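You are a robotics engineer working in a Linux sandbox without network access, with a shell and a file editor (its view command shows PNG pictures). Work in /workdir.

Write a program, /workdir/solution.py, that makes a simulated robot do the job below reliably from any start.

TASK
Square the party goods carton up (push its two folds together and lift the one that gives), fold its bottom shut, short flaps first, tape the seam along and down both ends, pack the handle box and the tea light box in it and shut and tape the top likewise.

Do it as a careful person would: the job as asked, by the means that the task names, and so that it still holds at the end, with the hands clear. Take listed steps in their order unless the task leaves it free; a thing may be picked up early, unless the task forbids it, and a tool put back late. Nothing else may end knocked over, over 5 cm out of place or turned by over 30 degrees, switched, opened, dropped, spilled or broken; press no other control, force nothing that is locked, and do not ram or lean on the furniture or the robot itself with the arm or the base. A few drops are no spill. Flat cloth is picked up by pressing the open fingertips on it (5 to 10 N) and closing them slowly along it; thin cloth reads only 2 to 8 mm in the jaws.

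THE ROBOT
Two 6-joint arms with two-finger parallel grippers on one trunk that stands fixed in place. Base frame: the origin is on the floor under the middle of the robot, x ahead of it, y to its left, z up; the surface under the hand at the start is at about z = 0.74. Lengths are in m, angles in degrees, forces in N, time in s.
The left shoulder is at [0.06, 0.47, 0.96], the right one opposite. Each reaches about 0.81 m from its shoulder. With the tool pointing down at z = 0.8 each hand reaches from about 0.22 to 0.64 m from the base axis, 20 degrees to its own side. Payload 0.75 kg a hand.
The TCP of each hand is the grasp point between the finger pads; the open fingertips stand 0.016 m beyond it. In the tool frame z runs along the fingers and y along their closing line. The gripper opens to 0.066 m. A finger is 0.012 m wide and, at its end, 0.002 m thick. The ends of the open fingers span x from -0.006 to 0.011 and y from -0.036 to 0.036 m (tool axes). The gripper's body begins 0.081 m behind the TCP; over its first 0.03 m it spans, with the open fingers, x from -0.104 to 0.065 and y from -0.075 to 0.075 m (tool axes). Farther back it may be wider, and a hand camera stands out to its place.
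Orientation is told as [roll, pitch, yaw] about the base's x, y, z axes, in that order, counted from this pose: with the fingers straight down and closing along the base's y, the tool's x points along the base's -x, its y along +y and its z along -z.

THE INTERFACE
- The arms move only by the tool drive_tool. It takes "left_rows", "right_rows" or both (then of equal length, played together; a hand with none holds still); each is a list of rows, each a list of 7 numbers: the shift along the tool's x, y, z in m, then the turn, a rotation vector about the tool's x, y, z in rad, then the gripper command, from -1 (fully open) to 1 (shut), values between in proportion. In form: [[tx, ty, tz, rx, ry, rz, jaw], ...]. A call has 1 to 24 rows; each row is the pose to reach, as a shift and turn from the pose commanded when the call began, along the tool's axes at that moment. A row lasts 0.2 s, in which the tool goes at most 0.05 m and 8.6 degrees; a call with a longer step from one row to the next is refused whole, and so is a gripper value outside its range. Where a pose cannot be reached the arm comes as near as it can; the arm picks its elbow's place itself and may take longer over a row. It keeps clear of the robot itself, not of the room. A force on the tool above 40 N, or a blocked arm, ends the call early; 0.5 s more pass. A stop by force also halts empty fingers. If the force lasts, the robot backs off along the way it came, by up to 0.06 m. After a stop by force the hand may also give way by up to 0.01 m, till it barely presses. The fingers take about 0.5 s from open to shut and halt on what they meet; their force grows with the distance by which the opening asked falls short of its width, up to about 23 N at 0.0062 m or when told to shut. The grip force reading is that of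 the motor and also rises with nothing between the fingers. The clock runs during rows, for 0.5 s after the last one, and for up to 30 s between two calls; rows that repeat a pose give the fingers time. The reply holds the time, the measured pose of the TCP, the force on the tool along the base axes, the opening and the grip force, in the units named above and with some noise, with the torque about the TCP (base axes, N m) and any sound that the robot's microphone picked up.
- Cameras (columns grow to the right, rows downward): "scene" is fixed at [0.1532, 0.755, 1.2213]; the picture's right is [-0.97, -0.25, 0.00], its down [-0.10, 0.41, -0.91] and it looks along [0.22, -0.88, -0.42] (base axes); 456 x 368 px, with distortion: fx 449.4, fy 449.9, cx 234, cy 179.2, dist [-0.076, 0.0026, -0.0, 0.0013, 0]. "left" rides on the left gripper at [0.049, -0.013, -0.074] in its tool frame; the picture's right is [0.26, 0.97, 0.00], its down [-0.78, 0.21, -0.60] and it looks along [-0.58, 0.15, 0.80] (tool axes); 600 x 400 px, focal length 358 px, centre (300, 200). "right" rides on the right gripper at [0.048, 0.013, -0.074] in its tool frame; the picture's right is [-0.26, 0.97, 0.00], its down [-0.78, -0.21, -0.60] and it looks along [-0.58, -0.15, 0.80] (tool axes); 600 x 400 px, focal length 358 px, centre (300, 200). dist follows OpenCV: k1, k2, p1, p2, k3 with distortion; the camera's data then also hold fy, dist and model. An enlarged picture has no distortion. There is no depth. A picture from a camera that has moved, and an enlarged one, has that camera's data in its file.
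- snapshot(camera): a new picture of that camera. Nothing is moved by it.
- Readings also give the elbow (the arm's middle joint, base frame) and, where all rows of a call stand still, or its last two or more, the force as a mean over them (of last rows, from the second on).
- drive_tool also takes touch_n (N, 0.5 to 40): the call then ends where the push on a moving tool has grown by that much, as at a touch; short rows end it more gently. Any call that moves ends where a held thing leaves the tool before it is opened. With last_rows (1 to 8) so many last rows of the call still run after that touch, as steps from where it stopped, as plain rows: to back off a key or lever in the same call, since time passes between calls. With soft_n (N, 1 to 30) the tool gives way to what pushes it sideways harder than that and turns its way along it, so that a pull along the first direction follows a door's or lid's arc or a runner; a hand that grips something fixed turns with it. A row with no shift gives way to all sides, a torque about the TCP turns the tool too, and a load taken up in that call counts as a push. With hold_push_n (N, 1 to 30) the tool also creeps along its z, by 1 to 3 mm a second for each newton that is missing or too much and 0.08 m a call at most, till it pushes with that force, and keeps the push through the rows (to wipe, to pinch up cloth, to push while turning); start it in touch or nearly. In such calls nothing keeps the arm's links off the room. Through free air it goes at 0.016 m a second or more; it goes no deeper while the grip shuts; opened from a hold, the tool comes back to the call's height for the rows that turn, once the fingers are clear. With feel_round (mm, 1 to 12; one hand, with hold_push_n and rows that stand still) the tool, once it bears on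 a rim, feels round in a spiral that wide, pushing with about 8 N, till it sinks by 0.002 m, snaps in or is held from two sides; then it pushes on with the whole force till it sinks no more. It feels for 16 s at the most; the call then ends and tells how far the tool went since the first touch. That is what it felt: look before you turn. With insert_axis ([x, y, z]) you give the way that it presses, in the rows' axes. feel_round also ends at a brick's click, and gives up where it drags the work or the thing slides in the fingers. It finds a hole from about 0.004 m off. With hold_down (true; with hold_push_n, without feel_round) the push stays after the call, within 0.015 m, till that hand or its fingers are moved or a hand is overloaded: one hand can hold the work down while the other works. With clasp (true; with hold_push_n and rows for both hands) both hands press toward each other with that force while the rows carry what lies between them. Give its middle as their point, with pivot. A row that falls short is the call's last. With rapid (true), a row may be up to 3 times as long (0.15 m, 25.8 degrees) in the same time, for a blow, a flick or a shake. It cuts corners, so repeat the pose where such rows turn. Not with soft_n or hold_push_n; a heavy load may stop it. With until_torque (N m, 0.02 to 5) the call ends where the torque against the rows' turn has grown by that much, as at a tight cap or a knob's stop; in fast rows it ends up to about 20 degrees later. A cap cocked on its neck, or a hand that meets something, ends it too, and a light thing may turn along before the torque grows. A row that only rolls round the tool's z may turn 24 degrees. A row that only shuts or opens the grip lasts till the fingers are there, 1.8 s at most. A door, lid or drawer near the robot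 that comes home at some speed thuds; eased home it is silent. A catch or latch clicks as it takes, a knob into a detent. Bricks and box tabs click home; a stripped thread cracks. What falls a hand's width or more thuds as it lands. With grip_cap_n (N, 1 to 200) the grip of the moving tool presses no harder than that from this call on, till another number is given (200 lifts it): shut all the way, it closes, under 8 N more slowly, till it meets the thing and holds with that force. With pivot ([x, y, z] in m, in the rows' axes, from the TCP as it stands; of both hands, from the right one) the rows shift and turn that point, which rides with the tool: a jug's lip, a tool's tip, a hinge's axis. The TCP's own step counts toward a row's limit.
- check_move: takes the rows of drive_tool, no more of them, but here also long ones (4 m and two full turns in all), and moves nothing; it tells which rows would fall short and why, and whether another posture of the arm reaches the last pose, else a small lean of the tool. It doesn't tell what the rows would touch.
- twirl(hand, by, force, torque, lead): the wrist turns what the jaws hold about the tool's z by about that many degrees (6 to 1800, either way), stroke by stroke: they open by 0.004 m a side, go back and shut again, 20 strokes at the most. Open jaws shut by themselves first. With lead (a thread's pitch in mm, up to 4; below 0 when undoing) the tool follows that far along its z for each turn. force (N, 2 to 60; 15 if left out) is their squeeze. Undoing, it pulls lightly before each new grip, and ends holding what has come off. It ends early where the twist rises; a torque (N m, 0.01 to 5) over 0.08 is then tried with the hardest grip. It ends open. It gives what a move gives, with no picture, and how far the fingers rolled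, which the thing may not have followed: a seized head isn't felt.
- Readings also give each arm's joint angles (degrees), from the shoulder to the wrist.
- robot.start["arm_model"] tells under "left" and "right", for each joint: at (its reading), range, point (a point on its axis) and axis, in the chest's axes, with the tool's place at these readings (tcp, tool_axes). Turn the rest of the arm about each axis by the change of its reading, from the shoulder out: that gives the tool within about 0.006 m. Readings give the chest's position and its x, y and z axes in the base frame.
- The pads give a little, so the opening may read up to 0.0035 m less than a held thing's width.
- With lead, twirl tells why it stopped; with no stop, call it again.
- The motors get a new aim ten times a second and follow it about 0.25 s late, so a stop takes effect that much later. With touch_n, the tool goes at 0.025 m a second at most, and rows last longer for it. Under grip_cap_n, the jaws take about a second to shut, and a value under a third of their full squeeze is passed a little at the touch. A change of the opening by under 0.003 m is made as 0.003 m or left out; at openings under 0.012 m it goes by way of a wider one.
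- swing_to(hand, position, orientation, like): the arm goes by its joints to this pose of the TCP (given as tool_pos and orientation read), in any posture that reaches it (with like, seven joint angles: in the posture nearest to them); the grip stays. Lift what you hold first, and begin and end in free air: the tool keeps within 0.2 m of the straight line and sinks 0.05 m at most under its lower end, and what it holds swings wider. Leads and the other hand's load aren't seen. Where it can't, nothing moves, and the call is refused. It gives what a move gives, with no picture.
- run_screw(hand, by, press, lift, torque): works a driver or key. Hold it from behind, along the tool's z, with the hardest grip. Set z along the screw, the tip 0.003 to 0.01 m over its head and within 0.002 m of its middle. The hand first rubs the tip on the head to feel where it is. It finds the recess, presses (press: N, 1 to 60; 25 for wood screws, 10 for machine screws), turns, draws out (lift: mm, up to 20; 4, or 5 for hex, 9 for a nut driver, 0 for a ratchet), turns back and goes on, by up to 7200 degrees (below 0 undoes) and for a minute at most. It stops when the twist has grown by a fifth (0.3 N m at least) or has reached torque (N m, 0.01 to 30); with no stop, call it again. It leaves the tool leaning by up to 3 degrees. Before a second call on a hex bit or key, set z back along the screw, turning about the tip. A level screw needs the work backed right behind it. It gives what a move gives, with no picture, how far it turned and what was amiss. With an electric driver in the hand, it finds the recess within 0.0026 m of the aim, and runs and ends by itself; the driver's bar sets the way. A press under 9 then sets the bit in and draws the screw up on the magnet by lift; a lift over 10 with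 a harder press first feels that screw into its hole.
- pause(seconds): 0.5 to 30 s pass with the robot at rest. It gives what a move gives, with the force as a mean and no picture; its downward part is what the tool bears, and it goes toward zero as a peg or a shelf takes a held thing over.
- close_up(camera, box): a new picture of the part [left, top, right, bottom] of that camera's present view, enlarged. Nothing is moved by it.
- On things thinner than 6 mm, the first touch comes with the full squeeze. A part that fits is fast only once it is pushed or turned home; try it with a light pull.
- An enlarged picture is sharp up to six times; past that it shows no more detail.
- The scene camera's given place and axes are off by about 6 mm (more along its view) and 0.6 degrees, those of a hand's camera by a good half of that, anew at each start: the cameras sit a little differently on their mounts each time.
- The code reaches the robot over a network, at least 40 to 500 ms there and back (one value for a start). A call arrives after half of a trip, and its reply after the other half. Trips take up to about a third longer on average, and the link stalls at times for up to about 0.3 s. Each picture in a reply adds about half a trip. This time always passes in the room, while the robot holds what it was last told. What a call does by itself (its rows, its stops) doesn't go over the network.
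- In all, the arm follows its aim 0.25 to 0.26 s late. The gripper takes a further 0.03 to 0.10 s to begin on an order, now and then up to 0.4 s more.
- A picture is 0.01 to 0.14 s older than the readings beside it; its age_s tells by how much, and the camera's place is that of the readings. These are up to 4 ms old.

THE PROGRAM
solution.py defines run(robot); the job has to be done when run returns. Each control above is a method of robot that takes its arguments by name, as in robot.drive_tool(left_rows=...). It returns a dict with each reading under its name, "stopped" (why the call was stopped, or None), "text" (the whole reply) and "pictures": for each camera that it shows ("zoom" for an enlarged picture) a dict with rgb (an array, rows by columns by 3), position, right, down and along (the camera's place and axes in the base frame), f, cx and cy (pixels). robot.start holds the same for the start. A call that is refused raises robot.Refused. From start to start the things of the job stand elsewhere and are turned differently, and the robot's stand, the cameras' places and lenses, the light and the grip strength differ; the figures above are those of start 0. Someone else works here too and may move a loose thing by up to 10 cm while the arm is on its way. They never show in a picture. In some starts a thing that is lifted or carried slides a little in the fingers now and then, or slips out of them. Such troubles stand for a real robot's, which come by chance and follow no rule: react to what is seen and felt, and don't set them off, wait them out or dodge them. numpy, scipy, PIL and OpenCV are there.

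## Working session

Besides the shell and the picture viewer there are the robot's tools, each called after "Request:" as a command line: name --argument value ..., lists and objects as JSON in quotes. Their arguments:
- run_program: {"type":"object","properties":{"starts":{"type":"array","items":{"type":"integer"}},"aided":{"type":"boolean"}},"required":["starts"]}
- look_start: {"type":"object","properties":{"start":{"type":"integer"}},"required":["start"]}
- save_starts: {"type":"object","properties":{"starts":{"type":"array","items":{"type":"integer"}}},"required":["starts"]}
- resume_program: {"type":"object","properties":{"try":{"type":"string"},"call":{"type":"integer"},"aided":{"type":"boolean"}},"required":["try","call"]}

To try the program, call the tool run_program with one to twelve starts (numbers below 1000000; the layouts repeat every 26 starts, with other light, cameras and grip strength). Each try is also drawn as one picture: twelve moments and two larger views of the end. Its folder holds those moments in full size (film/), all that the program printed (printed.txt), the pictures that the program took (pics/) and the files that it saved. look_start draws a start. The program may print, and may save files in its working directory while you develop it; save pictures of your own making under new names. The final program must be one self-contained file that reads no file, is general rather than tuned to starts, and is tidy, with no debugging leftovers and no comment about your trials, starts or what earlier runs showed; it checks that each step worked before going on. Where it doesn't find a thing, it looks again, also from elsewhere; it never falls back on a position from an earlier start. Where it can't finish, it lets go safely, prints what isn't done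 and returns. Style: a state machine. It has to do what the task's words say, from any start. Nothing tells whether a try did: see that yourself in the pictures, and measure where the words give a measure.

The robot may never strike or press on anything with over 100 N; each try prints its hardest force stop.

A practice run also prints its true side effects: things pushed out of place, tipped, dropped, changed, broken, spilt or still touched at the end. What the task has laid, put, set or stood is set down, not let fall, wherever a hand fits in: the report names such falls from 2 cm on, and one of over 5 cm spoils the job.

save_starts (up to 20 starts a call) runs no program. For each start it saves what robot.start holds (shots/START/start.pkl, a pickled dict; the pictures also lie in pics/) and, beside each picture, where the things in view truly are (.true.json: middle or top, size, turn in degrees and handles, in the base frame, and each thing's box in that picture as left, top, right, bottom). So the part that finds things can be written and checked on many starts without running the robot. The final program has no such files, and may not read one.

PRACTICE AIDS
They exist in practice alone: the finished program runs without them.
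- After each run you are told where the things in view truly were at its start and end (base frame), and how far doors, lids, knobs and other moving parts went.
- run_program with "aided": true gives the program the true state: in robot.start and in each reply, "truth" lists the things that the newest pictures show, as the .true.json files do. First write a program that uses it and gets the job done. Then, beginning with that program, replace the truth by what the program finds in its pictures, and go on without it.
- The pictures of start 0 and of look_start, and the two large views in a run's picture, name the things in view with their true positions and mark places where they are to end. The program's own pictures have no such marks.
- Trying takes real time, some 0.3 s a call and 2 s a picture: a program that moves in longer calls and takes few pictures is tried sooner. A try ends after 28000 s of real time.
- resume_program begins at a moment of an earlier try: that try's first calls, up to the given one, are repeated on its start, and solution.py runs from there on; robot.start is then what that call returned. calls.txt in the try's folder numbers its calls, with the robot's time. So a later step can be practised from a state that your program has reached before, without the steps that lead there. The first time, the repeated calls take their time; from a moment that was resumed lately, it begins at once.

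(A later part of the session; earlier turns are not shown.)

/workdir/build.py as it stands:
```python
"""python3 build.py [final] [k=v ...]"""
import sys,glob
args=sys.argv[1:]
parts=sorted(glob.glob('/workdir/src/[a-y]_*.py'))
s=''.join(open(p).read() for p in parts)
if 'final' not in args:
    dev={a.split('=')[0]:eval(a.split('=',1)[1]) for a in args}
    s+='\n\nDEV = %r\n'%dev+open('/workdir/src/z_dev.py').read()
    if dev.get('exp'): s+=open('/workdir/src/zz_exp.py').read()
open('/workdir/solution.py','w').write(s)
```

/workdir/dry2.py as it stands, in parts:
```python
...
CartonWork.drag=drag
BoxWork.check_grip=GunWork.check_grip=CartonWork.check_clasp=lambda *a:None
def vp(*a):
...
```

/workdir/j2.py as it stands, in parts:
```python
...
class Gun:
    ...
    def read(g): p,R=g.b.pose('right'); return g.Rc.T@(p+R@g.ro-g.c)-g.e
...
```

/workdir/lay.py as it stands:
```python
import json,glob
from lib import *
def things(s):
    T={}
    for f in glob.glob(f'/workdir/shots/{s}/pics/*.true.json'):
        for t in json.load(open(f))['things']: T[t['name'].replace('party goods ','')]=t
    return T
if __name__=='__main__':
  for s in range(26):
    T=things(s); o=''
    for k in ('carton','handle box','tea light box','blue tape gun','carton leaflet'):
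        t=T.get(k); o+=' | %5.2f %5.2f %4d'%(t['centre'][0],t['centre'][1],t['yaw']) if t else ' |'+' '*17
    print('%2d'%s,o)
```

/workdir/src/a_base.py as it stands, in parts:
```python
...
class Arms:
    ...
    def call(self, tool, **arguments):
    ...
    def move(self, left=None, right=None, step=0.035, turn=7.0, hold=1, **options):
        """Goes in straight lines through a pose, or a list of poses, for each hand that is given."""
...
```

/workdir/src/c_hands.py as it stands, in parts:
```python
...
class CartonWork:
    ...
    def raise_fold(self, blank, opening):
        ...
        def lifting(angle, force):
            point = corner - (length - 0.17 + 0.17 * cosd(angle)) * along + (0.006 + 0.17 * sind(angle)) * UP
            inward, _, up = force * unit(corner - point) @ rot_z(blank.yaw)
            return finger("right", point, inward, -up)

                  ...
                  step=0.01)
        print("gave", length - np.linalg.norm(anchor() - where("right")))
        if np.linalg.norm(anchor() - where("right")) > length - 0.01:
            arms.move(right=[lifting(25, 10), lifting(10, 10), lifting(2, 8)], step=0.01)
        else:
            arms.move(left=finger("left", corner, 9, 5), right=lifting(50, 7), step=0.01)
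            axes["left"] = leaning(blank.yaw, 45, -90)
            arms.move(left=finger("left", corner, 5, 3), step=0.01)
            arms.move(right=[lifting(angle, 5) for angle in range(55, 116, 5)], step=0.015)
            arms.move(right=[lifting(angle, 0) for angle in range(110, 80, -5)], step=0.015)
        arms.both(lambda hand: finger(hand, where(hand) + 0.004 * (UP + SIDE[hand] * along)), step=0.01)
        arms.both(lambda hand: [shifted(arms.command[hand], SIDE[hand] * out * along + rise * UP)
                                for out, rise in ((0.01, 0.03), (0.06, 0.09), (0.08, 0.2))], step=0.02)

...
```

Request:
resume_program --try "069_start13" --call 72 --aided true

```text
start 13: the program ran to its end; ended at 138 s after 35 calls; force stops 0; side effects: none; picture: runs/070_start13/film.png
truly, at the start (base frame, m): party goods carton middle [0.43, -0.03, 0.742], turned -90.0 degrees; handle box middle [0.366, 0.178, 0.759], turned 103.0 degrees; party goods carton inside top [0.375, -0.03, 0.828], turned -90.0 degrees; tea light box middle [0.586, 0.275, 0.758], turned 90.0 degrees; party goods carton back bottom flap middle [0.326, -0.2, 0.752], turned to 0.0 degrees (shut 90.0, open 0.0); party goods carton front bottom flap middle [0.326, -0.03, 0.742], turned to 0.0 degrees (shut 90.0, open 0.0); party goods carton left bottom flap middle [0.33, 0.005, 0.749], turned to 0.0 degrees (shut 90.0, open 0.0); party goods carton left wall middle [0.43, 0.005, 0.749], turned to 2.0 degrees (shut 90.0, open 0.0); party goods carton back wall middle [0.43, -0.2, 0.752], turned to 178.0 degrees (shut 90.0, open 0.0); party goods carton left top flap middle [0.53, 0.005, 0.749], turned to 0.0 degrees (shut 90.0, open 0.0); party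 goods carton back top flap middle [0.534, -0.2, 0.752], turned to 0.0 degrees (shut 90.0, open 0.0); party goods carton front top flap middle [0.534, -0.03, 0.742], turned to 0.0 degrees (shut 90.0, open 0.0)
truly, at the end (base frame, m): party goods carton middle [0.403, -0.041, 0.742], turned -92.0 degrees; handle box middle [0.372, 0.313, 0.759], turned -2.0 degrees; tea light box middle [0.554, 0.314, 0.758], turned -2.0 degrees; party goods carton left wall middle [0.407, 0.06, 0.827], turned to 75.7 degrees (shut 90.0, open 0.0); party goods carton left bottom flap middle [0.307, 0.064, 0.827], turned to -0.0 degrees (shut 90.0, open 0.0); party goods carton left top flap middle [0.507, 0.056, 0.827], turned to 0.0 degrees (shut 90.0, open 0.0); party goods carton back wall middle [0.402, -0.083, 0.91], turned to 104.3 degrees (shut 90.0, open 0.0); party goods carton back bottom flap middle [0.298, -0.078, 0.91], turned to 0.0 degrees (shut 90.0, open 0.0); party goods carton back top flap middle [0.505, -0.087, 0.91], turned to 0.0 degrees (shut 90.0, open 0.0); party goods carton right wall middle [0.398, -0.183, 0.826], turned to 75.7 degrees (shut 90.0, open 0.0); party goods carton right bottom flap middle [0.298, -0.179, 0.825], turned to 0.0 degrees (shut 90.0, open 0.0); party goods carton right top flap middle [0.498, -0.187, 0.825], turned to 0.0 degrees (shut 90.0, open 0.0); party goods carton front bottom flap middle [0.3, -0.037, 0.742], turned to 0.4 degrees (shut 90.0, open 0.0); blue tape gun middle [0.454, -0.501, 0.769], turned 10.0 degrees
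truly, parts that move: party goods carton back bottom flap turns from 90 (shut) to 0 (open) degrees: 0 at the start, 0 to 0 on the way, 0 at the end; party goods carton front bottom flap turns from 90 (shut) to 0 (open) degrees: 0 at the start, 0 to 0.4 on the way, 0.4 at the end; party goods carton left bottom flap turns from 90 (shut) to 0 (open) degrees: 0 at the start, 0 to 0 on the way, -0 at the end; party goods carton left wall turns from 90 (shut) to 0 (open) degrees: 2 at the start, 2 to 135 on the way, 75.7 at the end; party goods carton back wall turns from 90 (shut) to 0 (open) degrees: 178 at the start, 45 to 178 on the way, 104.3 at the end; party goods carton left top flap turns from 90 (shut) to 0 (open) degrees: 0 at the start, 0 to 0 on the way, 0 at the end; party goods carton back top flap turns from 90 (shut) to 0 (open) degrees: 0 at the start, 0 to 0 on the way, 0 at the end; party goods carton front top flap turns from 90 (shut) to 0 (open) degrees: 0 at the start, 0 to 1 on the way, 1 at the end
== [73] square_up t=102
span 0.0105
gave 0.018770194819909214
```

```bash
cd /workdir; cat runs/070*/trace.txt | cut -c1-190
```

```text
[74] raise_fold:404 l (391 152 874) d(-0 -1 4) F(0 0 2) w0 r (392 -299 879) d(1 3 4) F(1 0 3) w20  C [390 -70 747] -90.0 0 lw 2.0
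[76] raise_fold:405 l (392 150 766) d(1 -3 6) F(1 -1 3) w0 r (394 -298 770) d(3 4 5) F(0 -0 3) w20  C [390 -70 747] -90.0 0 lw 2.0
[78] raise_fold:409 l (389 153 746) d(3 -3 12) F(-5 7 18) w0 r (389 -299 750) d(2 4 8) F(-6 -4 18) w20  C [390 -70 747] -90.0 0 lw 2.0
[80] raise_fold:411 r (389 -299 750) d(6 2 7) F(1 -3 12) w19  C [390 -70 747] -90.0 0 lw 2.0
[82] raise_fold:418 l (374 133 748) d(-3 0 1) F(-3 4 2) w0  C [390 -74 747] -89.0 0 lw 2.0
[84] raise_fold:418 l (381 122 749) d(4 8 2) F(-7 11 6) w0  C [393 -85 747] -90.0 0 lw 2.0
[86] raise_fold:418 l (387 119 748) d(11 18 1) F(-10 20 12) w0  C [396 -88 747] -91.0 0 lw 2.0
[88] raise_fold:418 l (388 119 748) d(13 20 1) F(-9 19 10) w0  C [397 -88 747] -91.0 0 lw 2.0
[90] raise_fold:423 l (389 119 748) d(31 37 -1) F(-7 28 14) w0 r (389 -302 749) d(16 -28 3) F(-3 -21 15) w18  C [397 -88 747] -91.0 0 lw 2.0
[92] raise_fold:424 r (390 -302 770) d(12 -29 -8) F(2 -18 -5) w21  C [398 -88 758] -91.0 0 lw 9.3
[94] raise_fold:433 l (388 119 746) d(18 23 -0) F(-4 17 7) w0 r (389 -269 848) d(7 -17 -4) F(0 -10 0) w23  C [398 -71 797] -91.0 0 lw 38.9
[96] raise_fold:439 l (389 119 746) d(10 12 2) F(-2 11 9) w0 r (390 -245 873) d(5 -12 -4) F(0 -5 -1) w23  C [399 -59 810] -91.0 0 lw 51.3
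[98] raise_fold:441 l (396 119 749) d(12 7 5) F(2 6 4) w0  C [399 -58 810] -91.0 0 lw 51.7
[100] raise_fold:442 r (408 -87 895) d(24 -30 -2) F(-7 -21 3) w21  C [410  -6 842] -89.0 5 lw 135.0
[102] raise_fold:443 r (392 -145 913) d(1 2 -4) F(7 4 -1) w24  C [404 -34 828] -92.0 0 lw 94.1
[104] raise_fold:444 l (395 124 749) d(-3 -2 -4) F(0 -1 -4) w0 r (392 -146 913) d(-0 3 -4) F(6 5 -2) w24  C [404 -36 828] -92.0 0 lw 93.7
[106] raise_fold:445 l (395 205 945) d(-3 -1 -8) F(1 -1 -6) w0 r (393 -230 1109) d(1 -0 -8) F(1 1 -4) w24  C [402 -62 826] -92.0 0 lw 75.7
```

```bash
cd /workdir; python3 - <<'E'
s=open('src/c_hands.py').read()
s=s.replace('''            arms.move(right=[lifting(angle, 5) for angle in range(55, 116, 5)], step=0.015)
            arms.move(right=[lifting(angle, 0) for angle in range(110, 80, -5)], step=0.015)
''','''            arms.move(right=[lifting(angle, 5) for angle in range(55, 106, 5)], step=0.015)
            arms.call("pause", seconds=8)
            arms.move(right=[lifting(angle, 0) for angle in range(100, 75, -5)], step=0.015)
''')
open('src/c_hands.py','w').write(s)
s=open('dry2.py').read()
s=s.replace("BoxWork.check_grip=","CartonWork.raise_fold=lambda *a:None\nBoxWork.check_grip=")
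open('dry2.py','w').write(s)
E
python3 build.py "resume=('069_start0',69)" "spy='scene'" states=3
```

```text
(no output)
```

Request:
resume_program --try "069_start0" --call 69 --aided true

```text
start 0: the program ran to its end; ended at 130 s after 29 calls; force stops 0; side effects: parcel back is still touched; parcel left is still touched; picture: runs/071_start0/film.png
truly, at the start (base frame, m): party goods carton middle [0.271, -0.126, 0.742], turned -64.0 degrees; handle box middle [0.27, 0.193, 0.759], turned -99.0 degrees; party goods carton inside top [0.222, -0.15, 0.828], turned -64.0 degrees; tea light box middle [0.443, 0.113, 0.758], turned -46.0 degrees; party goods carton left wall middle [0.255, -0.094, 0.749], turned to 2.0 degrees (shut 90.0, open 0.0); party goods carton back wall middle [0.345, -0.279, 0.752], turned to 178.0 degrees (shut 90.0, open 0.0); party goods carton front top flap middle [0.364, -0.08, 0.742], turned to 0.0 degrees (shut 90.0, open 0.0); party goods carton left top flap middle [0.345, -0.051, 0.749], turned to 0.0 degrees (shut 90.0, open 0.0); party goods carton back top flap middle [0.438, -0.233, 0.752], turned to 0.0 degrees (shut 90.0, open 0.0); party goods carton left bottom flap middle [0.165, -0.138, 0.749], turned to 0.0 degrees (shut 90.0, open 0.0); party goods carton back bottom flap middle [0.252, -0.324, 0.752], turned to 0.0 degrees (shut 90.0, open 0.0)
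truly, at the end (base frame, m): party goods carton middle [0.38, -0.113, 0.742], turned -87.0 degrees; handle box middle [0.549, 0.211, 0.759], turned 1.0 degrees; party goods carton inside top [0.326, -0.116, 0.828], turned -87.0 degrees; tea light box middle [0.366, 0.212, 0.758], turned 2.0 degrees; party goods carton left wall middle [0.378, -0.078, 0.749], turned to 2.0 degrees (shut 90.0, open 0.0); party goods carton left bottom flap middle [0.278, -0.083, 0.749], turned to 0.0 degrees (shut 90.0, open 0.0); party goods carton front bottom flap middle [0.276, -0.119, 0.742], turned to 0.1 degrees (shut 90.0, open 0.0); party goods carton right wall middle [0.391, -0.318, 0.745], turned to 2.0 degrees (shut 90.0, open 0.0); party goods carton left top flap middle [0.478, -0.072, 0.749], turned to 0.0 degrees (shut 90.0, open 0.0); party goods carton front top flap middle [0.484, -0.107, 0.742], turned to 0.1 degrees (shut 90.0, open 0.0); party goods carton back wall middle [0.389, -0.282, 0.752], turned to 178.0 degrees (shut 90.0, open 0.0); party goods carton right top flap middle [0.491, -0.312, 0.745], turned to 0.1 degrees (shut 90.0, open 0.0); party goods carton back top flap middle [0.493, -0.277, 0.752], turned to 0.0 degrees (shut 90.0, open 0.0); party goods carton back bottom flap middle [0.286, -0.288, 0.752], turned to 0.0 degrees (shut 90.0, open 0.0); blue tape gun middle [0.374, -0.638, 0.769], turned 13.0 degrees; carton leaflet middle [0.694, -0.292, 0.873], turned -97.0 degrees
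truly, parts that move: party goods carton left wall turns from 90 (shut) to 0 (open) degrees: 2 at the start, 2 to 2 on the way, 2 at the end; party goods carton back wall turns from 90 (shut) to 0 (open) degrees: 178 at the start, 178 to 178 on the way, 178 at the end; party goods carton front top flap turns from 90 (shut) to 0 (open) degrees: 0 at the start, 0 to 0.1 on the way, 0.1 at the end; party goods carton left top flap turns from 90 (shut) to 0 (open) degrees: 0 at the start, 0 to 0 on the way, 0 at the end; party goods carton back top flap turns from 90 (shut) to 0 (open) degrees: 0 at the start, 0 to 0 on the way, 0 at the end; party goods carton left bottom flap turns from 90 (shut) to 0 (open) degrees: 0 at the start, 0 to 0 on the way, 0 at the end; party goods carton back bottom flap turns from 90 (shut) to 0 (open) degrees: 0 at the start, 0 to 0 on the way, 0 at the end; party goods carton front bottom flap turns from 90 (shut) to 0 (open) degrees: 0 at the start, 0 to 0.1 on the way, 0.1 at the end
== [70] square_up t=103
span -0.0833
TROUBLE the carton is not between the hands [('square_up', 930), ('raise_fold', 421)]
left [ 0.3659 -0.0762  0.761 ] [56.1, 54.5, 0.0, 65.9, 25.5, 35.9, 41.3] [-4.2, 10.2, 5.6]
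right [ 0.3999 -0.4171  0.763 ] [-7.5, 28.7, 0.0, 120.6, 42.6, 45.7, -44.5] [-1.0, -4.9, 13.1]
```

```bash
cd /workdir; cat runs/071*/trace.txt | cut -c1-170 | tail -n +3
```

```text
[75] raise_fold:409 l (360 42 738) d(1 -5 7) F(-0 1 7) w0 r (396 -407 749) d(5 5 7) F(-2 -1 13) w20  C [ 378 -181  747] -86.0 0 lw 2.0
[77] raise_fold:409 l (360 41 738) d(1 -5 10) F(-5 8 14) w0  C [ 378 -181  747] -86.0 0 lw 2.0
[79] raise_fold:411 r (397 -407 749) d(6 0 6) F(-2 -3 10) w20  C [ 378 -181  747] -86.0 0 lw 2.0
[81] raise_fold:418 l (348 23 742) d(-1 -1 2) F(-5 4 3) w0  C [ 379 -182  747] -86.0 0 lw 2.0
[83] raise_fold:418 l (351 8 744) d(2 1 3) F(-6 8 3) w0  C [ 380 -196  747] -86.0 0 lw 2.0
[85] raise_fold:418 l (358 -4 745) d(8 5 5) F(-2 8 5) w0  C [ 384 -197  747] -87.0 0 lw 2.0
[87] raise_fold:418 l (357 -18 746) d(7 2 5) F(-4 8 5) w0  C [ 384 -197  747] -87.0 0 lw 2.0
[89] raise_fold:418 l (358 -33 746) d(8 2 5) F(-5 8 4) w0  C [ 384 -197  747] -87.0 0 lw 2.0
[91] raise_fold:418 l (359 -47 746) d(9 2 6) F(-4 8 4) w0  C [ 384 -197  747] -87.0 0 lw 2.0
[93] raise_fold:418 l (361 -59 747) d(10 4 6) F(-4 9 6) w0  C [ 384 -197  747] -87.0 0 lw 2.0
[95] raise_fold:418 l (363 -72 747) d(12 4 7) F(-3 10 6) w0  C [ 384 -198  747] -87.0 0 lw 2.0
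[97] raise_fold:418 l (363 -84 747) d(12 4 7) F(-4 10 6) w0  C [ 384 -197  747] -87.0 0 lw 2.0
```

```bash
cd /workdir && ls && wc -l src/* && cat src/a_base.py
```

```text
__pycache__
build.py
dev.py
dry.py
dry2.py
j2.py
job.py
lay.py
lib.py
mont.py
pics
runs
shots
solution.py
src
start0
view
  323 src/a_base.py
  255 src/c_hands.py
  106 src/d_boxes.py
  158 src/e_gun.py
  160 src/f_job.py
  188 src/z_dev.py
    7 src/zz_exp.py
 1197 total
"""Erects the party goods carton, tapes its bottom, packs the two boxes and tapes its top.

The job is a state machine (see Job): each state looks, acts, checks its result and names the
next state. Lengths are in m, angles in degrees, forces in N, all in the robot's base frame.
"""
import itertools
import math
from collections import namedtuple

import cv2
import numpy as np
from scipy.spatial.transform import Rotation

TABLE = 0.74
HANDS = ("left", "right")
SIDE = {"left": 1.0, "right": -1.0}

# The carton: outer half sizes, wall height, flap length, and the flat blank about its front wall.
HALF_LENGTH, HALF_WIDTH, WALL, FLAP, BOARD = 0.1235, 0.0885, 0.121, 0.085, 0.0035
FOLDS = {"left": 0.12, "right": -0.29}
RIM_INVERTED = TABLE + FLAP + WALL
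RIM_UPRIGHT = TABLE + 2 * BOARD + WALL
BOX_SIZES = {"handle box": (0.15, 0.055, 0.038), "tea light box": (0.125, 0.045, 0.036)}


class Trouble(Exception):
    """A step did not work out."""


class Dropped(Trouble):
    """What the hand held has left it."""


# ---------------------------------------------------------------------------- geometry

def vec(*values):
    return np.array(values, float)


UP = vec(0, 0, 1)


def sind(angle):
    return math.sin(math.radians(angle))


def cosd(angle):
    return math.cos(math.radians(angle))


def wrap(angle, period=360):
    return (angle + period / 2) % period - period / 2


def unit(v):
    return np.asarray(v, float) / np.linalg.norm(v)


def heading(azimuth):
    return vec(cosd(azimuth), sind(azimuth), 0)


def azimuth_of(v):
    return math.degrees(math.atan2(v[1], v[0]))


def rot_x(angle):
    c, s = cosd(angle), sind(angle)
    return np.array([[1, 0, 0], [0, c, -s], [0, s, c]])


def rot_y(angle):
    c, s = cosd(angle), sind(angle)
    return np.array([[c, 0, s], [0, 1, 0], [-s, 0, c]])


def rot_z(angle):
    c, s = cosd(angle), sind(angle)
    return np.array([[c, -s, 0], [s, c, 0], [0, 0, 1]])


def rotvec(matrix):
    return Rotation.from_matrix(matrix).as_rotvec()


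def turned(vector):
    return Rotation.from_rotvec(vector).as_matrix()


class Place(namedtuple("Place", "x y yaw")):
    """Where a thing stands on the table."""

    def point(self, along=0.0, across=0.0, z=0.0):
        return vec(self.x, self.y, 0) + rot_z(self.yaw) @ vec(along, across, z)

    def local(self, point):
        return (point - self.point()) @ rot_z(self.yaw)

    def distance(self, other):
        return math.hypot(self.x - other.x, self.y - other.y)

    def toward(self, other, share):
        return Place(*(a + (b - a) * share for a, b in zip(self, other)))

    def corners(self, length, width):
        return np.array([self.point(a * length / 2, b * width / 2)
                         for a, b in ((1, 1), (-1, 1), (-1, -1), (1, -1))])


# ---------------------------------------------------------------------------- the arms

Pose = namedtuple("Pose", "p R jaw")
OPEN, SHUT = -1.0, 1.0
TIP = vec(0.003, 0, 0.016)
TOOL_DOWN = np.diag([-1.0, 1.0, -1.0])
SHOULDER = {"left": vec(0.06, 0.47, 0.96), "right": vec(0.06, -0.47, 0.96)}
UPPER_ARM, FOREARM, HAND = math.hypot(0.3, 0.06), 0.3, 0.1997
ELBOW_OFFSET = math.degrees(math.atan2(0.06, 0.3))
WRIST_TO_TOOL = np.array([[0, 0, 1.0], [0, 1, 0], [-1, 0, 0]])
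JOINT_LOW, JOINT_HIGH = vec(-175, -104, 2, -175, -105, -175), vec(175, 70, 178, 175, 126, 175)
STIFFNESS = vec(85, 240, 350, 140, 600, 20)


def jaw_for(width):
    return float(np.clip(1 - 2 * width / 0.066, OPEN, SHUT))


def leaning(azimuth, tilt, roll=0):
    """Tool axes with the wrist leaning by tilt toward azimuth and the closing line level.

    With roll 0 the hand's camera is on the lower side, with roll 180 on the upper side.
    """
    return rot_z(azimuth + 180) @ rot_y(-tilt) @ TOOL_DOWN @ rot_z(roll)


def tip_at(point, axes, jaw):
    return Pose(point - axes @ TIP, axes, jaw)


def shifted(pose, shift):
    return pose._replace(p=pose.p + shift)


RESTING = {hand: Pose(vec(0.30, 0.30 * SIDE[hand], 1.20), leaning(100 * SIDE[hand], 18), OPEN) for hand in HANDS}


def forward(hand, q):
    """The tool's place and axes at the joint angles q."""
    side = -SIDE[hand]
    base = rot_z(side * q[0])
    forearm = base @ rot_y(q[1] + q[2] - 90)
    wrist = SHOULDER[hand] + base @ rot_y(q[1] + ELBOW_OFFSET) @ UP * UPPER_ARM + forearm[:, 0] * FOREARM
    axes = forearm @ rot_x(side * q[3]) @ rot_y(q[4]) @ rot_x(side * q[5]) @ WRIST_TO_TOOL
    return wrist + axes[:, 2] * HAND, axes


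def stretch(hand, pose):
    """How far the wrist is from the shoulder."""
    return np.linalg.norm(pose.p - pose.R[:, 2] * HAND - SHOULDER[hand])


def posture(hand, pose, margin=0.0):
    """The joint angles for a pose, with the wrist bent forward, or None where it is out of reach."""
    side, reach = -SIDE[hand], stretch(hand, pose)
    if not 0.1 < reach < UPPER_ARM + FOREARM - 1e-4:
        return None
    wrist = pose.p - pose.R[:, 2] * HAND - SHOULDER[hand]
    at_shoulder = math.acos((UPPER_ARM ** 2 + reach ** 2 - FOREARM ** 2) / (2 * UPPER_ARM * reach))
    at_elbow = math.acos((UPPER_ARM ** 2 + FOREARM ** 2 - reach ** 2) / (2 * UPPER_ARM * FOREARM))
    swing = azimuth_of(wrist)
    lift = math.degrees(math.atan2(math.hypot(*wrist[:2]), wrist[2]) - at_shoulder) - ELBOW_OFFSET
    bend = 180 - math.degrees(at_elbow) + ELBOW_OFFSET
    m = (rot_z(swing) @ rot_y(lift + bend - 90)).T @ pose.R @ WRIST_TO_TOOL.T
    q = vec(side * swing, lift, bend, side * math.degrees(math.atan2(m[1, 0], -m[2, 0])),
            math.degrees(math.acos(np.clip(m[0, 0], -1, 1))), side * math.degrees(math.atan2(m[0, 1], m[0, 2])))
    return q if min((q - JOINT_LOW).min(), (JOINT_HIGH - q).min()) >= margin else None


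def within_reach(hand, *poses):
    """Whether the arm takes all these poses with something to spare."""
    postures = [posture(hand, pose, 4) for pose in poses]
    return (all(q is not None and q[4] > 12 for q in postures)
            and all(stretch(hand, pose) < 0.596 for pose in poses)
            and all(np.abs(a - b).max() < 120 for a, b in zip(postures, postures[1:])))


def viewpoint(hand, target, azimuth=None, distance=0.56):
    """A pose from which the hand's camera sees target between the open fingers."""
    sight = unit(vec(-0.47, 0.12 * SIDE[hand], 0.88))
    camera = vec(0.049, -0.013 * SIDE[hand], -0.074)
    for tilt in range(15, 50, 5):
        axes = leaning(100 * SIDE[hand] if azimuth is None else azimuth, tilt)
        pose = Pose(target - axes @ (distance * sight + camera), axes, OPEN)
        if within_reach(hand, pose) and pose.p[2] > 1.02:
            return pose
    return RESTING[hand]


def pushing(hand, pose, force, point=TIP):
    """The command at which the soft joints keep the hand at pose while its point exerts force."""
    q = posture(hand, pose, -10)
    if q is None:
        raise Trouble(f"the {hand} hand cannot reach where it has to push")

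    def place(angles):
        p, axes = forward(hand, angles)
        return p + axes @ point

    jacobian = np.array([place(q + 0.01 * e) - place(q) for e in np.eye(6)]) / math.radians(0.01)
    return Pose(*forward(hand, q + np.degrees(jacobian @ force / STIFFNESS)), pose.jaw)


class Arms:
    """Drives the hands through poses in the base frame and keeps the latest readings."""

    def __init__(self, robot):
        self.robot = robot
        self.readings = robot.start
        self.heard = ""
        self.command = {hand: self.pose(hand, OPEN) for hand in HANDS}

    def call(self, tool, **arguments):
        try:
            reply = getattr(self.robot, tool)(**arguments)
        except self.robot.Refused as refusal:
            raise Trouble(f"the robot refused: {refusal}") from refusal
        if "left_tool_pos" in reply:
            self.readings = reply
        self.heard += " ".join(line for line in reply["text"].splitlines() if line.startswith("heard"))
        return reply

    def listen(self):
        """The sounds since the last time of asking."""
        heard, self.heard = self.heard, ""
        return heard

    def pose(self, hand, jaw=None):
        turn = Rotation.from_euler("xyz", self.readings[hand + "_orientation"], degrees=True)
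        return Pose(vec(*self.readings[hand + "_tool_pos"]), turn.as_matrix() @ TOOL_DOWN, jaw)

    def tip(self, hand):
        pose = self.pose(hand)
        return pose.p + pose.R @ TIP

    def width(self, hand):
        return self.readings[hand + "_width"]

    def force(self, hand):
        return vec(*self.readings[hand + "_wrist_force"])

    def torque(self, hand):
        return vec(*self.readings[hand + "_ft_torque"])

    def move(self, left=None, right=None, step=0.035, turn=7.0, hold=1, **options):
        """Goes in straight lines through a pose, or a list of poses, for each hand that is given."""
        paths = {hand: path if isinstance(path, list) else [path]
                 for hand, path in zip(HANDS, (left, right)) if path is not None}
        rows = {hand: [self.command[hand]] for hand in paths}
        for index in range(max(len(path) for path in paths.values())):
            legs = {}
            for hand, path in paths.items():
                start, goal = rows[hand][-1], path[min(index, len(path) - 1)]
                legs[hand] = start, goal, rotvec(start.R.T @ goal.R)
            count = max(max(np.linalg.norm(goal.p - start.p) / step, math.degrees(np.linalg.norm(arc)) / turn)
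                        for start, goal, arc in legs.values())
            count = max(1, math.ceil(count - 1e-6))
            for hand, (start, goal, arc) in legs.items():
                rows[hand] += [Pose(start.p + (goal.p - start.p) * share, start.R @ turned(arc * share), goal.jaw)
                               for share in np.arange(1, count + 1) / count]
        rows = {hand: poses[1:] + poses[-1:] * hold for hand, poses in rows.items()}
        for hand, poses in rows.items():
            if posture(hand, poses[-1]) is None:
                raise Trouble(f"the {hand} hand cannot reach {poses[-1].p.round(3)}")
        for first in range(0, len(next(iter(rows.values()))), 24):
            self.drive({hand: poses[first:first + 24] for hand, poses in rows.items()}, options)

    def drive(self, rows, options):
        arguments = dict(options)
        for hand, poses in rows.items():
            p, axes, _ = self.command[hand]
            arguments[hand + "_rows"] = [
                [float(v) for v in (*((pose.p - p) @ axes), *rotvec(axes.T @ pose.R), pose.jaw)] for pose in poses]
        reply = self.call("drive_tool", **arguments)
        stop = reply["stopped"] or next((line for line in reply["text"].splitlines() if "out of reach" in line), None)
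        for hand, poses in rows.items():
            self.command[hand] = self.pose(hand, poses[-1].jaw) if stop else poses[-1]
        if stop:
            raise (Dropped if "left the tool" in stop else Trouble)(stop.split(";")[0])

    def both(self, path_of, **options):
        self.move(**{hand: path_of(hand) for hand in HANDS}, **options)

    def swing(self, left=None, right=None, step=0.035, turn=7.0):
        """Goes by the joints to a pose for each hand that is given."""
        goals = {hand: goal for hand, goal in zip(HANDS, (left, right)) if goal is not None}
        ends = {}
        for hand, goal in goals.items():
            start, end = posture(hand, self.command[hand], -10), posture(hand, goal)
            if start is None:
                start = np.delete(self.readings[hand + "_joint angles"], 2)
            if end is None:
                raise Trouble(f"the {hand} hand cannot reach {goal.p.round(3)}")
            ends[hand] = start, end
        for count in itertools.count(2):
            paths = {hand: [Pose(*forward(hand, start + (end - start) * share), goals[hand].jaw)
                            for share in np.linspace(0, 1, count + 1)] for hand, (start, end) in ends.items()}
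            if all(np.linalg.norm(b.p - a.p) < step and math.degrees(np.linalg.norm(rotvec(a.R.T @ b.R))) < turn
                   for path in paths.values() for a, b in zip(path, path[1:])):
                break
        self.move(**{hand: path[1:] for hand, path in paths.items()}, step=step, turn=turn)

    def settle(self, axes=(1, 1, 1), tolerance=0.0015, **goals):
        """Corrects the commands till the hands read where they should; returns the corrections."""
        for _ in range(4):
            errors = {hand: (goal.p - self.pose(hand).p) * axes for hand, goal in goals.items()}
            if all(np.abs(error).max() < tolerance for error in errors.values()):
                break
            self.move(**{hand: shifted(self.command[hand], np.clip(error, -0.012, 0.012))
                         for hand, error in errors.items()})
        return {hand: self.command[hand].p - goal.p for hand, goal in goals.items()}

    def grip(self, hand, jaw, hold=3, **options):
        self.move(**{hand: self.command[hand]._replace(jaw=jaw)}, hold=hold, **options)
```

```bash
cd /workdir && cat src/c_hands.py
```

```text
# ---------------------------------------------------------------------------- handling the carton

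BLANK_MIDDLE = sum(FOLDS.values()) / 2
ROLLING_AXIS = TABLE + 0.2

# A way to roll: the left hand's wall, the heights of the walls' middle before and after, the clasp's
# offset from it (ahead, up), the angle, and the hands' twist and droop at the outset.
Way = namedtuple("Way", "wall heights offset angle twist droop")
STAND_UP = Way(0, (TABLE + HALF_WIDTH, RIM_INVERTED - WALL / 2), (-0.018, 0.015), 90, 45, 0)
TURN_OVER = Way(-90, (RIM_INVERTED - WALL / 2, RIM_UPRIGHT - WALL / 2), (0, -0.024), -180, 195, 4)


def flap_point(carton, outward, hinge, rim, angle, radius, sideways=0.0):
    """A point just off a flap's outer face; outward is its wall's bearing in the carton's frame."""
    wall = Place(carton.x, carton.y, carton.yaw + outward)
    return wall.point(hinge - radius * sind(angle) + 0.003 * cosd(angle), sideways,
                      rim + radius * cosd(angle) + 0.003 * sind(angle))


class CartonWork:
    """The moves that the two hands make on the carton."""

    def __init__(self, arms):
        self.arms = arms

    def drag(self, start, goal, grips):
        """Slides the flat blank under the fingertips; grips says how far along it each hand presses."""
        steps = math.ceil(max(start.distance(goal) / 0.02, abs(goal.yaw - start.yaw) / 4, 1))
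        places = [start.toward(goal, share) for share in np.linspace(0, 1, steps + 1)]
        paths = {hand: self.pressing_path(hand, places, along) for hand, along in grips.items()}
        if not all(paths.values()):
            return False
        self.arms.swing(**{hand: shifted(path[0], 0.12 * UP) for hand, path in paths.items()})
        self.arms.move(**{hand: shifted(path[0], 0.015 * UP) for hand, path in paths.items()})
        pressed = {hand: [pushing(hand, pose, -(10 if pose.R[2, 2] < -cosd(16) else 20) * UP) for pose in path]
                   for hand, path in paths.items()}
        self.arms.move(**{hand: path[0] for hand, path in pressed.items()}, step=0.012)
        self.arms.move(**pressed, step=0.025, hold=2)
        self.arms.move(**{hand: shifted(path[-1], 0.02 * UP) for hand, path in paths.items()}, step=0.015)
        self.arms.move(**{hand: shifted(path[-1], 0.12 * UP) for hand, path in paths.items()})
        return True

    @staticmethod
    def pressing_path(hand, places, along):
        """The most upright hand that reaches a spot of the blank at all of its places, if any does."""
        across = float(np.clip(min(place.x for place in places) - 0.35, -0.05, 0.04))
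        points = [place.point(along, across, TABLE + 0.011) for place in places]
        lean = azimuth_of(SHOULDER[hand] - np.mean(points, axis=0))
        for tilt in (5, 15, 23, 30):
            path = [tip_at(point, leaning(lean, tilt), SHUT) for point in points]
            if within_reach(hand, shifted(path[0], 0.12 * UP), *path, shifted(path[-1], 0.12 * UP)):
                return path
        return None

    def raise_fold(self, blank, opening):
        """Pushes the two folds together and lifts the right one, till the carton lies open on its side.

        That fold gives only when its upper layer is pushed. So the right hand, leaning outward,
        stands on its outer finger, and the opening sets the height of the inner one.
        """
        arms = self.arms
        along = heading(blank.yaw)
        jaws = {"left": SHUT, "right": jaw_for(opening)}
        axes = {hand: leaning(blank.yaw + 90 - 90 * SIDE[hand], 29, -90 * SIDE[hand]) for hand in HANDS}
        inner = {"left": TIP, "right": TIP + vec(0, opening / 2, 0)}
        standing = {"left": TABLE, "right": TABLE + opening * sind(29)}

        def finger(hand, point, inward=0.0, down=0.0):
            force = -inward * SIDE[hand] * along - down * UP
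            return pushing(hand, Pose(point - axes[hand] @ inner[hand], axes[hand], jaws[hand]), force)

        def beside(hand, rise, down=0.0):
            return finger(hand, blank.point(FOLDS[hand] + SIDE[hand] * 0.018, 0, standing[hand] + rise), 0, down)

        def where(hand):
            pose = arms.pose(hand)
            return pose.p + pose.R @ inner[hand]

        arms.swing(**{hand: beside(hand, 0.13) for hand in HANDS})
        arms.both(lambda hand: beside(hand, 0.02))
        for rise in np.arange(0.002, -0.012, -0.003):
            hovering = [hand for hand in HANDS if rise > 0 or arms.force(hand)[2] < 9]
            if hovering:
                arms.move(**{hand: beside(hand, rise, 8) for hand in hovering}, step=0.006)
        floor, stop = where("left")[2], where("right")
        arms.move(right=finger("right", stop, 0, 12))

        def anchor(advance=0.0):
            return blank.point(blank.local(where("left"))[0] - advance, 0, floor)

        for _ in range(9):
            before = anchor()
            arms.move(left=finger("left", anchor(0.003), 12, 4), step=0.008)
            if np.linalg.norm(anchor() - before) < 0.002:
                break
        self.check_clasp((FOLDS["left"] - FOLDS["right"]) / 2)
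        jaws["right"] = jaw_for(opening + 0.004)
        arms.move(left=finger("left", anchor(), 26, 8), right=finger("right", stop, 20, 10), step=0.006, hold=2)
        arms.move(right=finger("right", where("right") + 0.025 * UP, 21), step=0.005, hold=2)

        corner, length = anchor(), np.linalg.norm(anchor() - where("right"))

        def lifting(angle, force):
            point = corner - (length - 0.17 + 0.17 * cosd(angle)) * along + (0.006 + 0.17 * sind(angle)) * UP
            inward, _, up = force * unit(corner - point) @ rot_z(blank.yaw)
            return finger("right", point, inward, -up)

        arms.move(left=finger("left", corner, 16, 6), right=[lifting(20, 18), lifting(30, 14), lifting(38, 11)],
                  step=0.01)
        print("gave", length - np.linalg.norm(anchor() - where("right")))
        if np.linalg.norm(anchor() - where("right")) > length - 0.01:
            arms.move(right=[lifting(25, 10), lifting(10, 10), lifting(2, 8)], step=0.01)
        else:
            arms.move(left=finger("left", corner, 9, 5), right=lifting(50, 7), step=0.01)
            axes["left"] = leaning(blank.yaw, 45, -90)
            arms.move(left=finger("left", corner, 5, 3), step=0.01)
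            arms.move(right=[lifting(angle, 5) for angle in range(55, 106, 5)], step=0.015)
            arms.call("pause", seconds=8)
            arms.move(right=[lifting(angle, 0) for angle in range(100, 75, -5)], step=0.015)
        arms.both(lambda hand: finger(hand, where(hand) + 0.004 * (UP + SIDE[hand] * along)), step=0.01)
        arms.both(lambda hand: [shifted(arms.command[hand], SIDE[hand] * out * along + rise * UP)
                                for out, rise in ((0.01, 0.03), (0.06, 0.09), (0.08, 0.2))], step=0.02)

    def roll(self, start, goal, way):
        """Clasps two opposite walls and turns the carton about the line between the hands.

        The hands stay nearly square to the walls, since a fingertip that leans slides off.
        """
        arms = self.arms
        half = HALF_WIDTH if way.wall % 180 else HALF_LENGTH
        start_z, goal_z = way.heights

        def palm(hand, place, z, angle, outside):
            frame = rot_z(place.yaw + way.wall - 90)
            offset = vec(way.offset[0], SIDE[hand] * (half + outside), way.offset[1])
            axes = rot_x(SIDE[hand] * way.droop) @ rot_y(way.twist + angle) @ leaning(SIDE[hand] * 90, 90)
            return tip_at(place.point(z=z) + frame @ rot_y(angle) @ offset, frame @ axes, OPEN)

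        def clasp(hand, place, z, angle):
            return pushing(hand, palm(hand, place, z, angle, 0), -SIDE[hand] * 22 * heading(place.yaw + way.wall))

        def height(angle):
            return (rot_y(angle) @ vec(way.offset[0], 0, way.offset[1]))[2]

        def tips():
            return np.mean([arms.tip(hand)[2] for hand in HANDS])

        arms.swing(**{hand: palm(hand, start, start_z + 0.2, 0, 0.08) for hand in HANDS})
        arms.both(lambda hand: palm(hand, start, start_z + 0.004, 0, 0.05))
        arms.both(lambda hand: palm(hand, start, start_z + 0.004, 0, 0.01), step=0.012)
        arms.both(lambda hand: clasp(hand, start, start_z + 0.004, 0), step=0.01, hold=2)
        self.check_clasp(half)
        sag = tips() - start_z - height(0)
        arms.both(lambda hand: [clasp(hand, start.toward(goal, share), ROLLING_AXIS - height(way.angle * share),
                                      way.angle * share) for share in np.linspace(0, 1, abs(way.angle) // 10 + 1)]
                  + [clasp(hand, goal, goal_z + 0.02, way.angle)], step=0.02, turn=5.1)
        self.check_clasp(half)
        drop = tips() - (goal_z + height(way.angle) + sag) + 0.004
        arms.both(lambda hand: shifted(arms.command[hand], -drop * UP), step=0.008)
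        arms.both(lambda hand: palm(hand, goal, goal_z + 0.005, way.angle, 0.03), step=0.01)
        arms.both(lambda hand: palm(hand, goal, goal_z + 0.2, way.angle, 0.09))

    def check_clasp(self, half):
        span = np.linalg.norm(self.arms.tip("left") - self.arms.tip("right"))
        print("span", round(span - 2 * half, 4))
        if abs(span - 2 * half) > 0.025:
            raise Trouble("the carton is not between the hands")

    def steer(self, start, goal, rim):
        """Slides and turns the carton, holding it by the long flap that stands nearer to the right hand."""
        arms = self.arms

        def hand(place, rise, jaw):
            point = place.point(0, HALF_WIDTH - BOARD / 2, rim + FLAP - 0.03 + rise)
            return tip_at(point, leaning(place.yaw + 180, 12), jaw)

        arms.swing(right=hand(start, 0.07, OPEN))
        trim = arms.settle(right=hand(start, 0.07, OPEN))["right"]
        arms.move(right=shifted(hand(start, 0, OPEN), trim), step=0.015)
        arms.grip("right", SHUT, hold=4, grip_cap_n=200)
        print("flap", arms.width("right"))
        if not 0.0005 < arms.width("right") < 0.008:
            raise Trouble("the flap is not between the fingers")
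        steps = math.ceil(max(abs(goal.yaw - start.yaw) / 5, 1))
        arms.move(right=[shifted(hand(start.toward(goal, share), 0.004, SHUT), trim)
                         for share in np.linspace(0, 1, steps + 1)], step=0.015)
        arms.settle(axes=(1, 1, 0), tolerance=0.003, right=hand(goal, 0, SHUT))
        arms.grip("right", OPEN)
        arms.move(right=shifted(arms.command["right"], 0.08 * UP), step=0.025)

    def crease_short_flaps(self, carton, rim):
        """Folds both short flaps well past level and holds them there, so that they stay in when let go."""
        arms = self.arms

        def finger(hand, angle, radius, tilt, rise=0.0):
            outward = 90 - 90 * SIDE[hand]
            point = flap_point(carton, outward, 0.12, rim, angle, radius) + rise * UP
            return tip_at(point, leaning(carton.yaw + outward, tilt, 180), SHUT)

        arms.swing(**{hand: finger(hand, -45, 0.075, 35, 0.09) for hand in HANDS})
        arms.both(lambda hand: finger(hand, -45, 0.06, 35))
        arms.settle(**{hand: finger(hand, -45, 0.06, 35) for hand in HANDS})
        inward = [(angle, 0.055, 35) for angle in range(-30, 61, 15)]
        inward += [(75, 0.05, 28), (90, 0.046, 20), (105, 0.043, 12)]
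        inward += [(angle, 0.04, 5) for angle in (120, 135, 150, 162)]
        arms.both(lambda hand: [finger(hand, *stage) for stage in inward], step=0.015, hold=2)
        arms.call("pause", seconds=30)
        arms.both(lambda hand: [finger(hand, angle, 0.04, 5) for angle in (145, 125, 105, 85)]
                  + [finger(hand, 85, 0.04, 5, 0.04), finger(hand, 85, 0.03, 15, 0.12)], step=0.02)

    def shut_long_flaps(self, carton, rim):
        """Folds both long flaps down and leaves the left hand astride the seam, holding them."""
        arms = self.arms

        def fingers(hand, angle, radius=0.058, rise=0.0):
            outward = -90 * SIDE[hand]
            point = flap_point(carton, outward, 0.085, rim + BOARD, angle, radius, -0.03 * SIDE[hand]) + rise * UP
            return tip_at(point, leaning(carton.yaw + outward, 45), OPEN)

        arms.swing(**{hand: fingers(hand, -45, 0.08, 0.08) for hand in HANDS})
        arms.both(lambda hand: fingers(hand, -45, 0.065))
        arms.both(lambda hand: [fingers(hand, angle) for angle in range(-30, 91, 15)]
                  + [pushing(hand, fingers(hand, 90), -6 * UP)], step=0.015, hold=2)
        arms.move(left=[fingers("left", angle) for angle in (75, 55, 35, 20)] + [fingers("left", 20, rise=0.04)],
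                  step=0.02)

        def astride(across, height):
            return tip_at(carton.point(0.078, across, rim + BOARD + height), leaning(carton.yaw - 22, 30), OPEN)

        arms.move(left=[astride(-0.05, 0.10), astride(-0.04, 0.06)])
        trim = arms.settle(axes=(1, 1, 0), left=astride(-0.04, 0.06))["left"]
        arms.move(left=[shifted(astride(*stage), trim) for stage in ((-0.02, 0.04), (-0.008, 0.025), (0, 0.008))],
                  step=0.012)
        arms.move(left=pushing("left", shifted(astride(0, 0), trim), -17 * UP), step=0.01)
        arms.move(right=[fingers("right", 90, rise=0.02), fingers("right", 30, 0.08, 0.02),
                         fingers("right", -45, 0.09, 0.06)], step=0.02)

    def lift_left(self):
        """Takes the left hand off the carton's top and to the side."""
        lifted = shifted(self.arms.pose("left", OPEN), 0.025 * UP)
        self.arms.move(left=[lifted, shifted(lifted, vec(0.02, 0.2, 0.04))], step=0.025)

    def steady(self, carton, top):
        """Presses on the left flap from the side, clear of the seam, so that the carton does not slide."""
        arms = self.arms

        def fingers(across, height):
            return tip_at(carton.point(0, across, top + height), leaning(carton.yaw - 90, 30, 180), OPEN)

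        arms.swing(left=fingers(-0.2, 0.06))
        arms.move(left=fingers(-0.062, 0.015), step=0.025)
        trim = arms.settle(axes=(1, 1, 0), left=fingers(-0.062, 0.015))["left"]
        arms.move(left=pushing("left", shifted(fingers(-0.06, 0), trim), -16 * UP), step=0.01)
```

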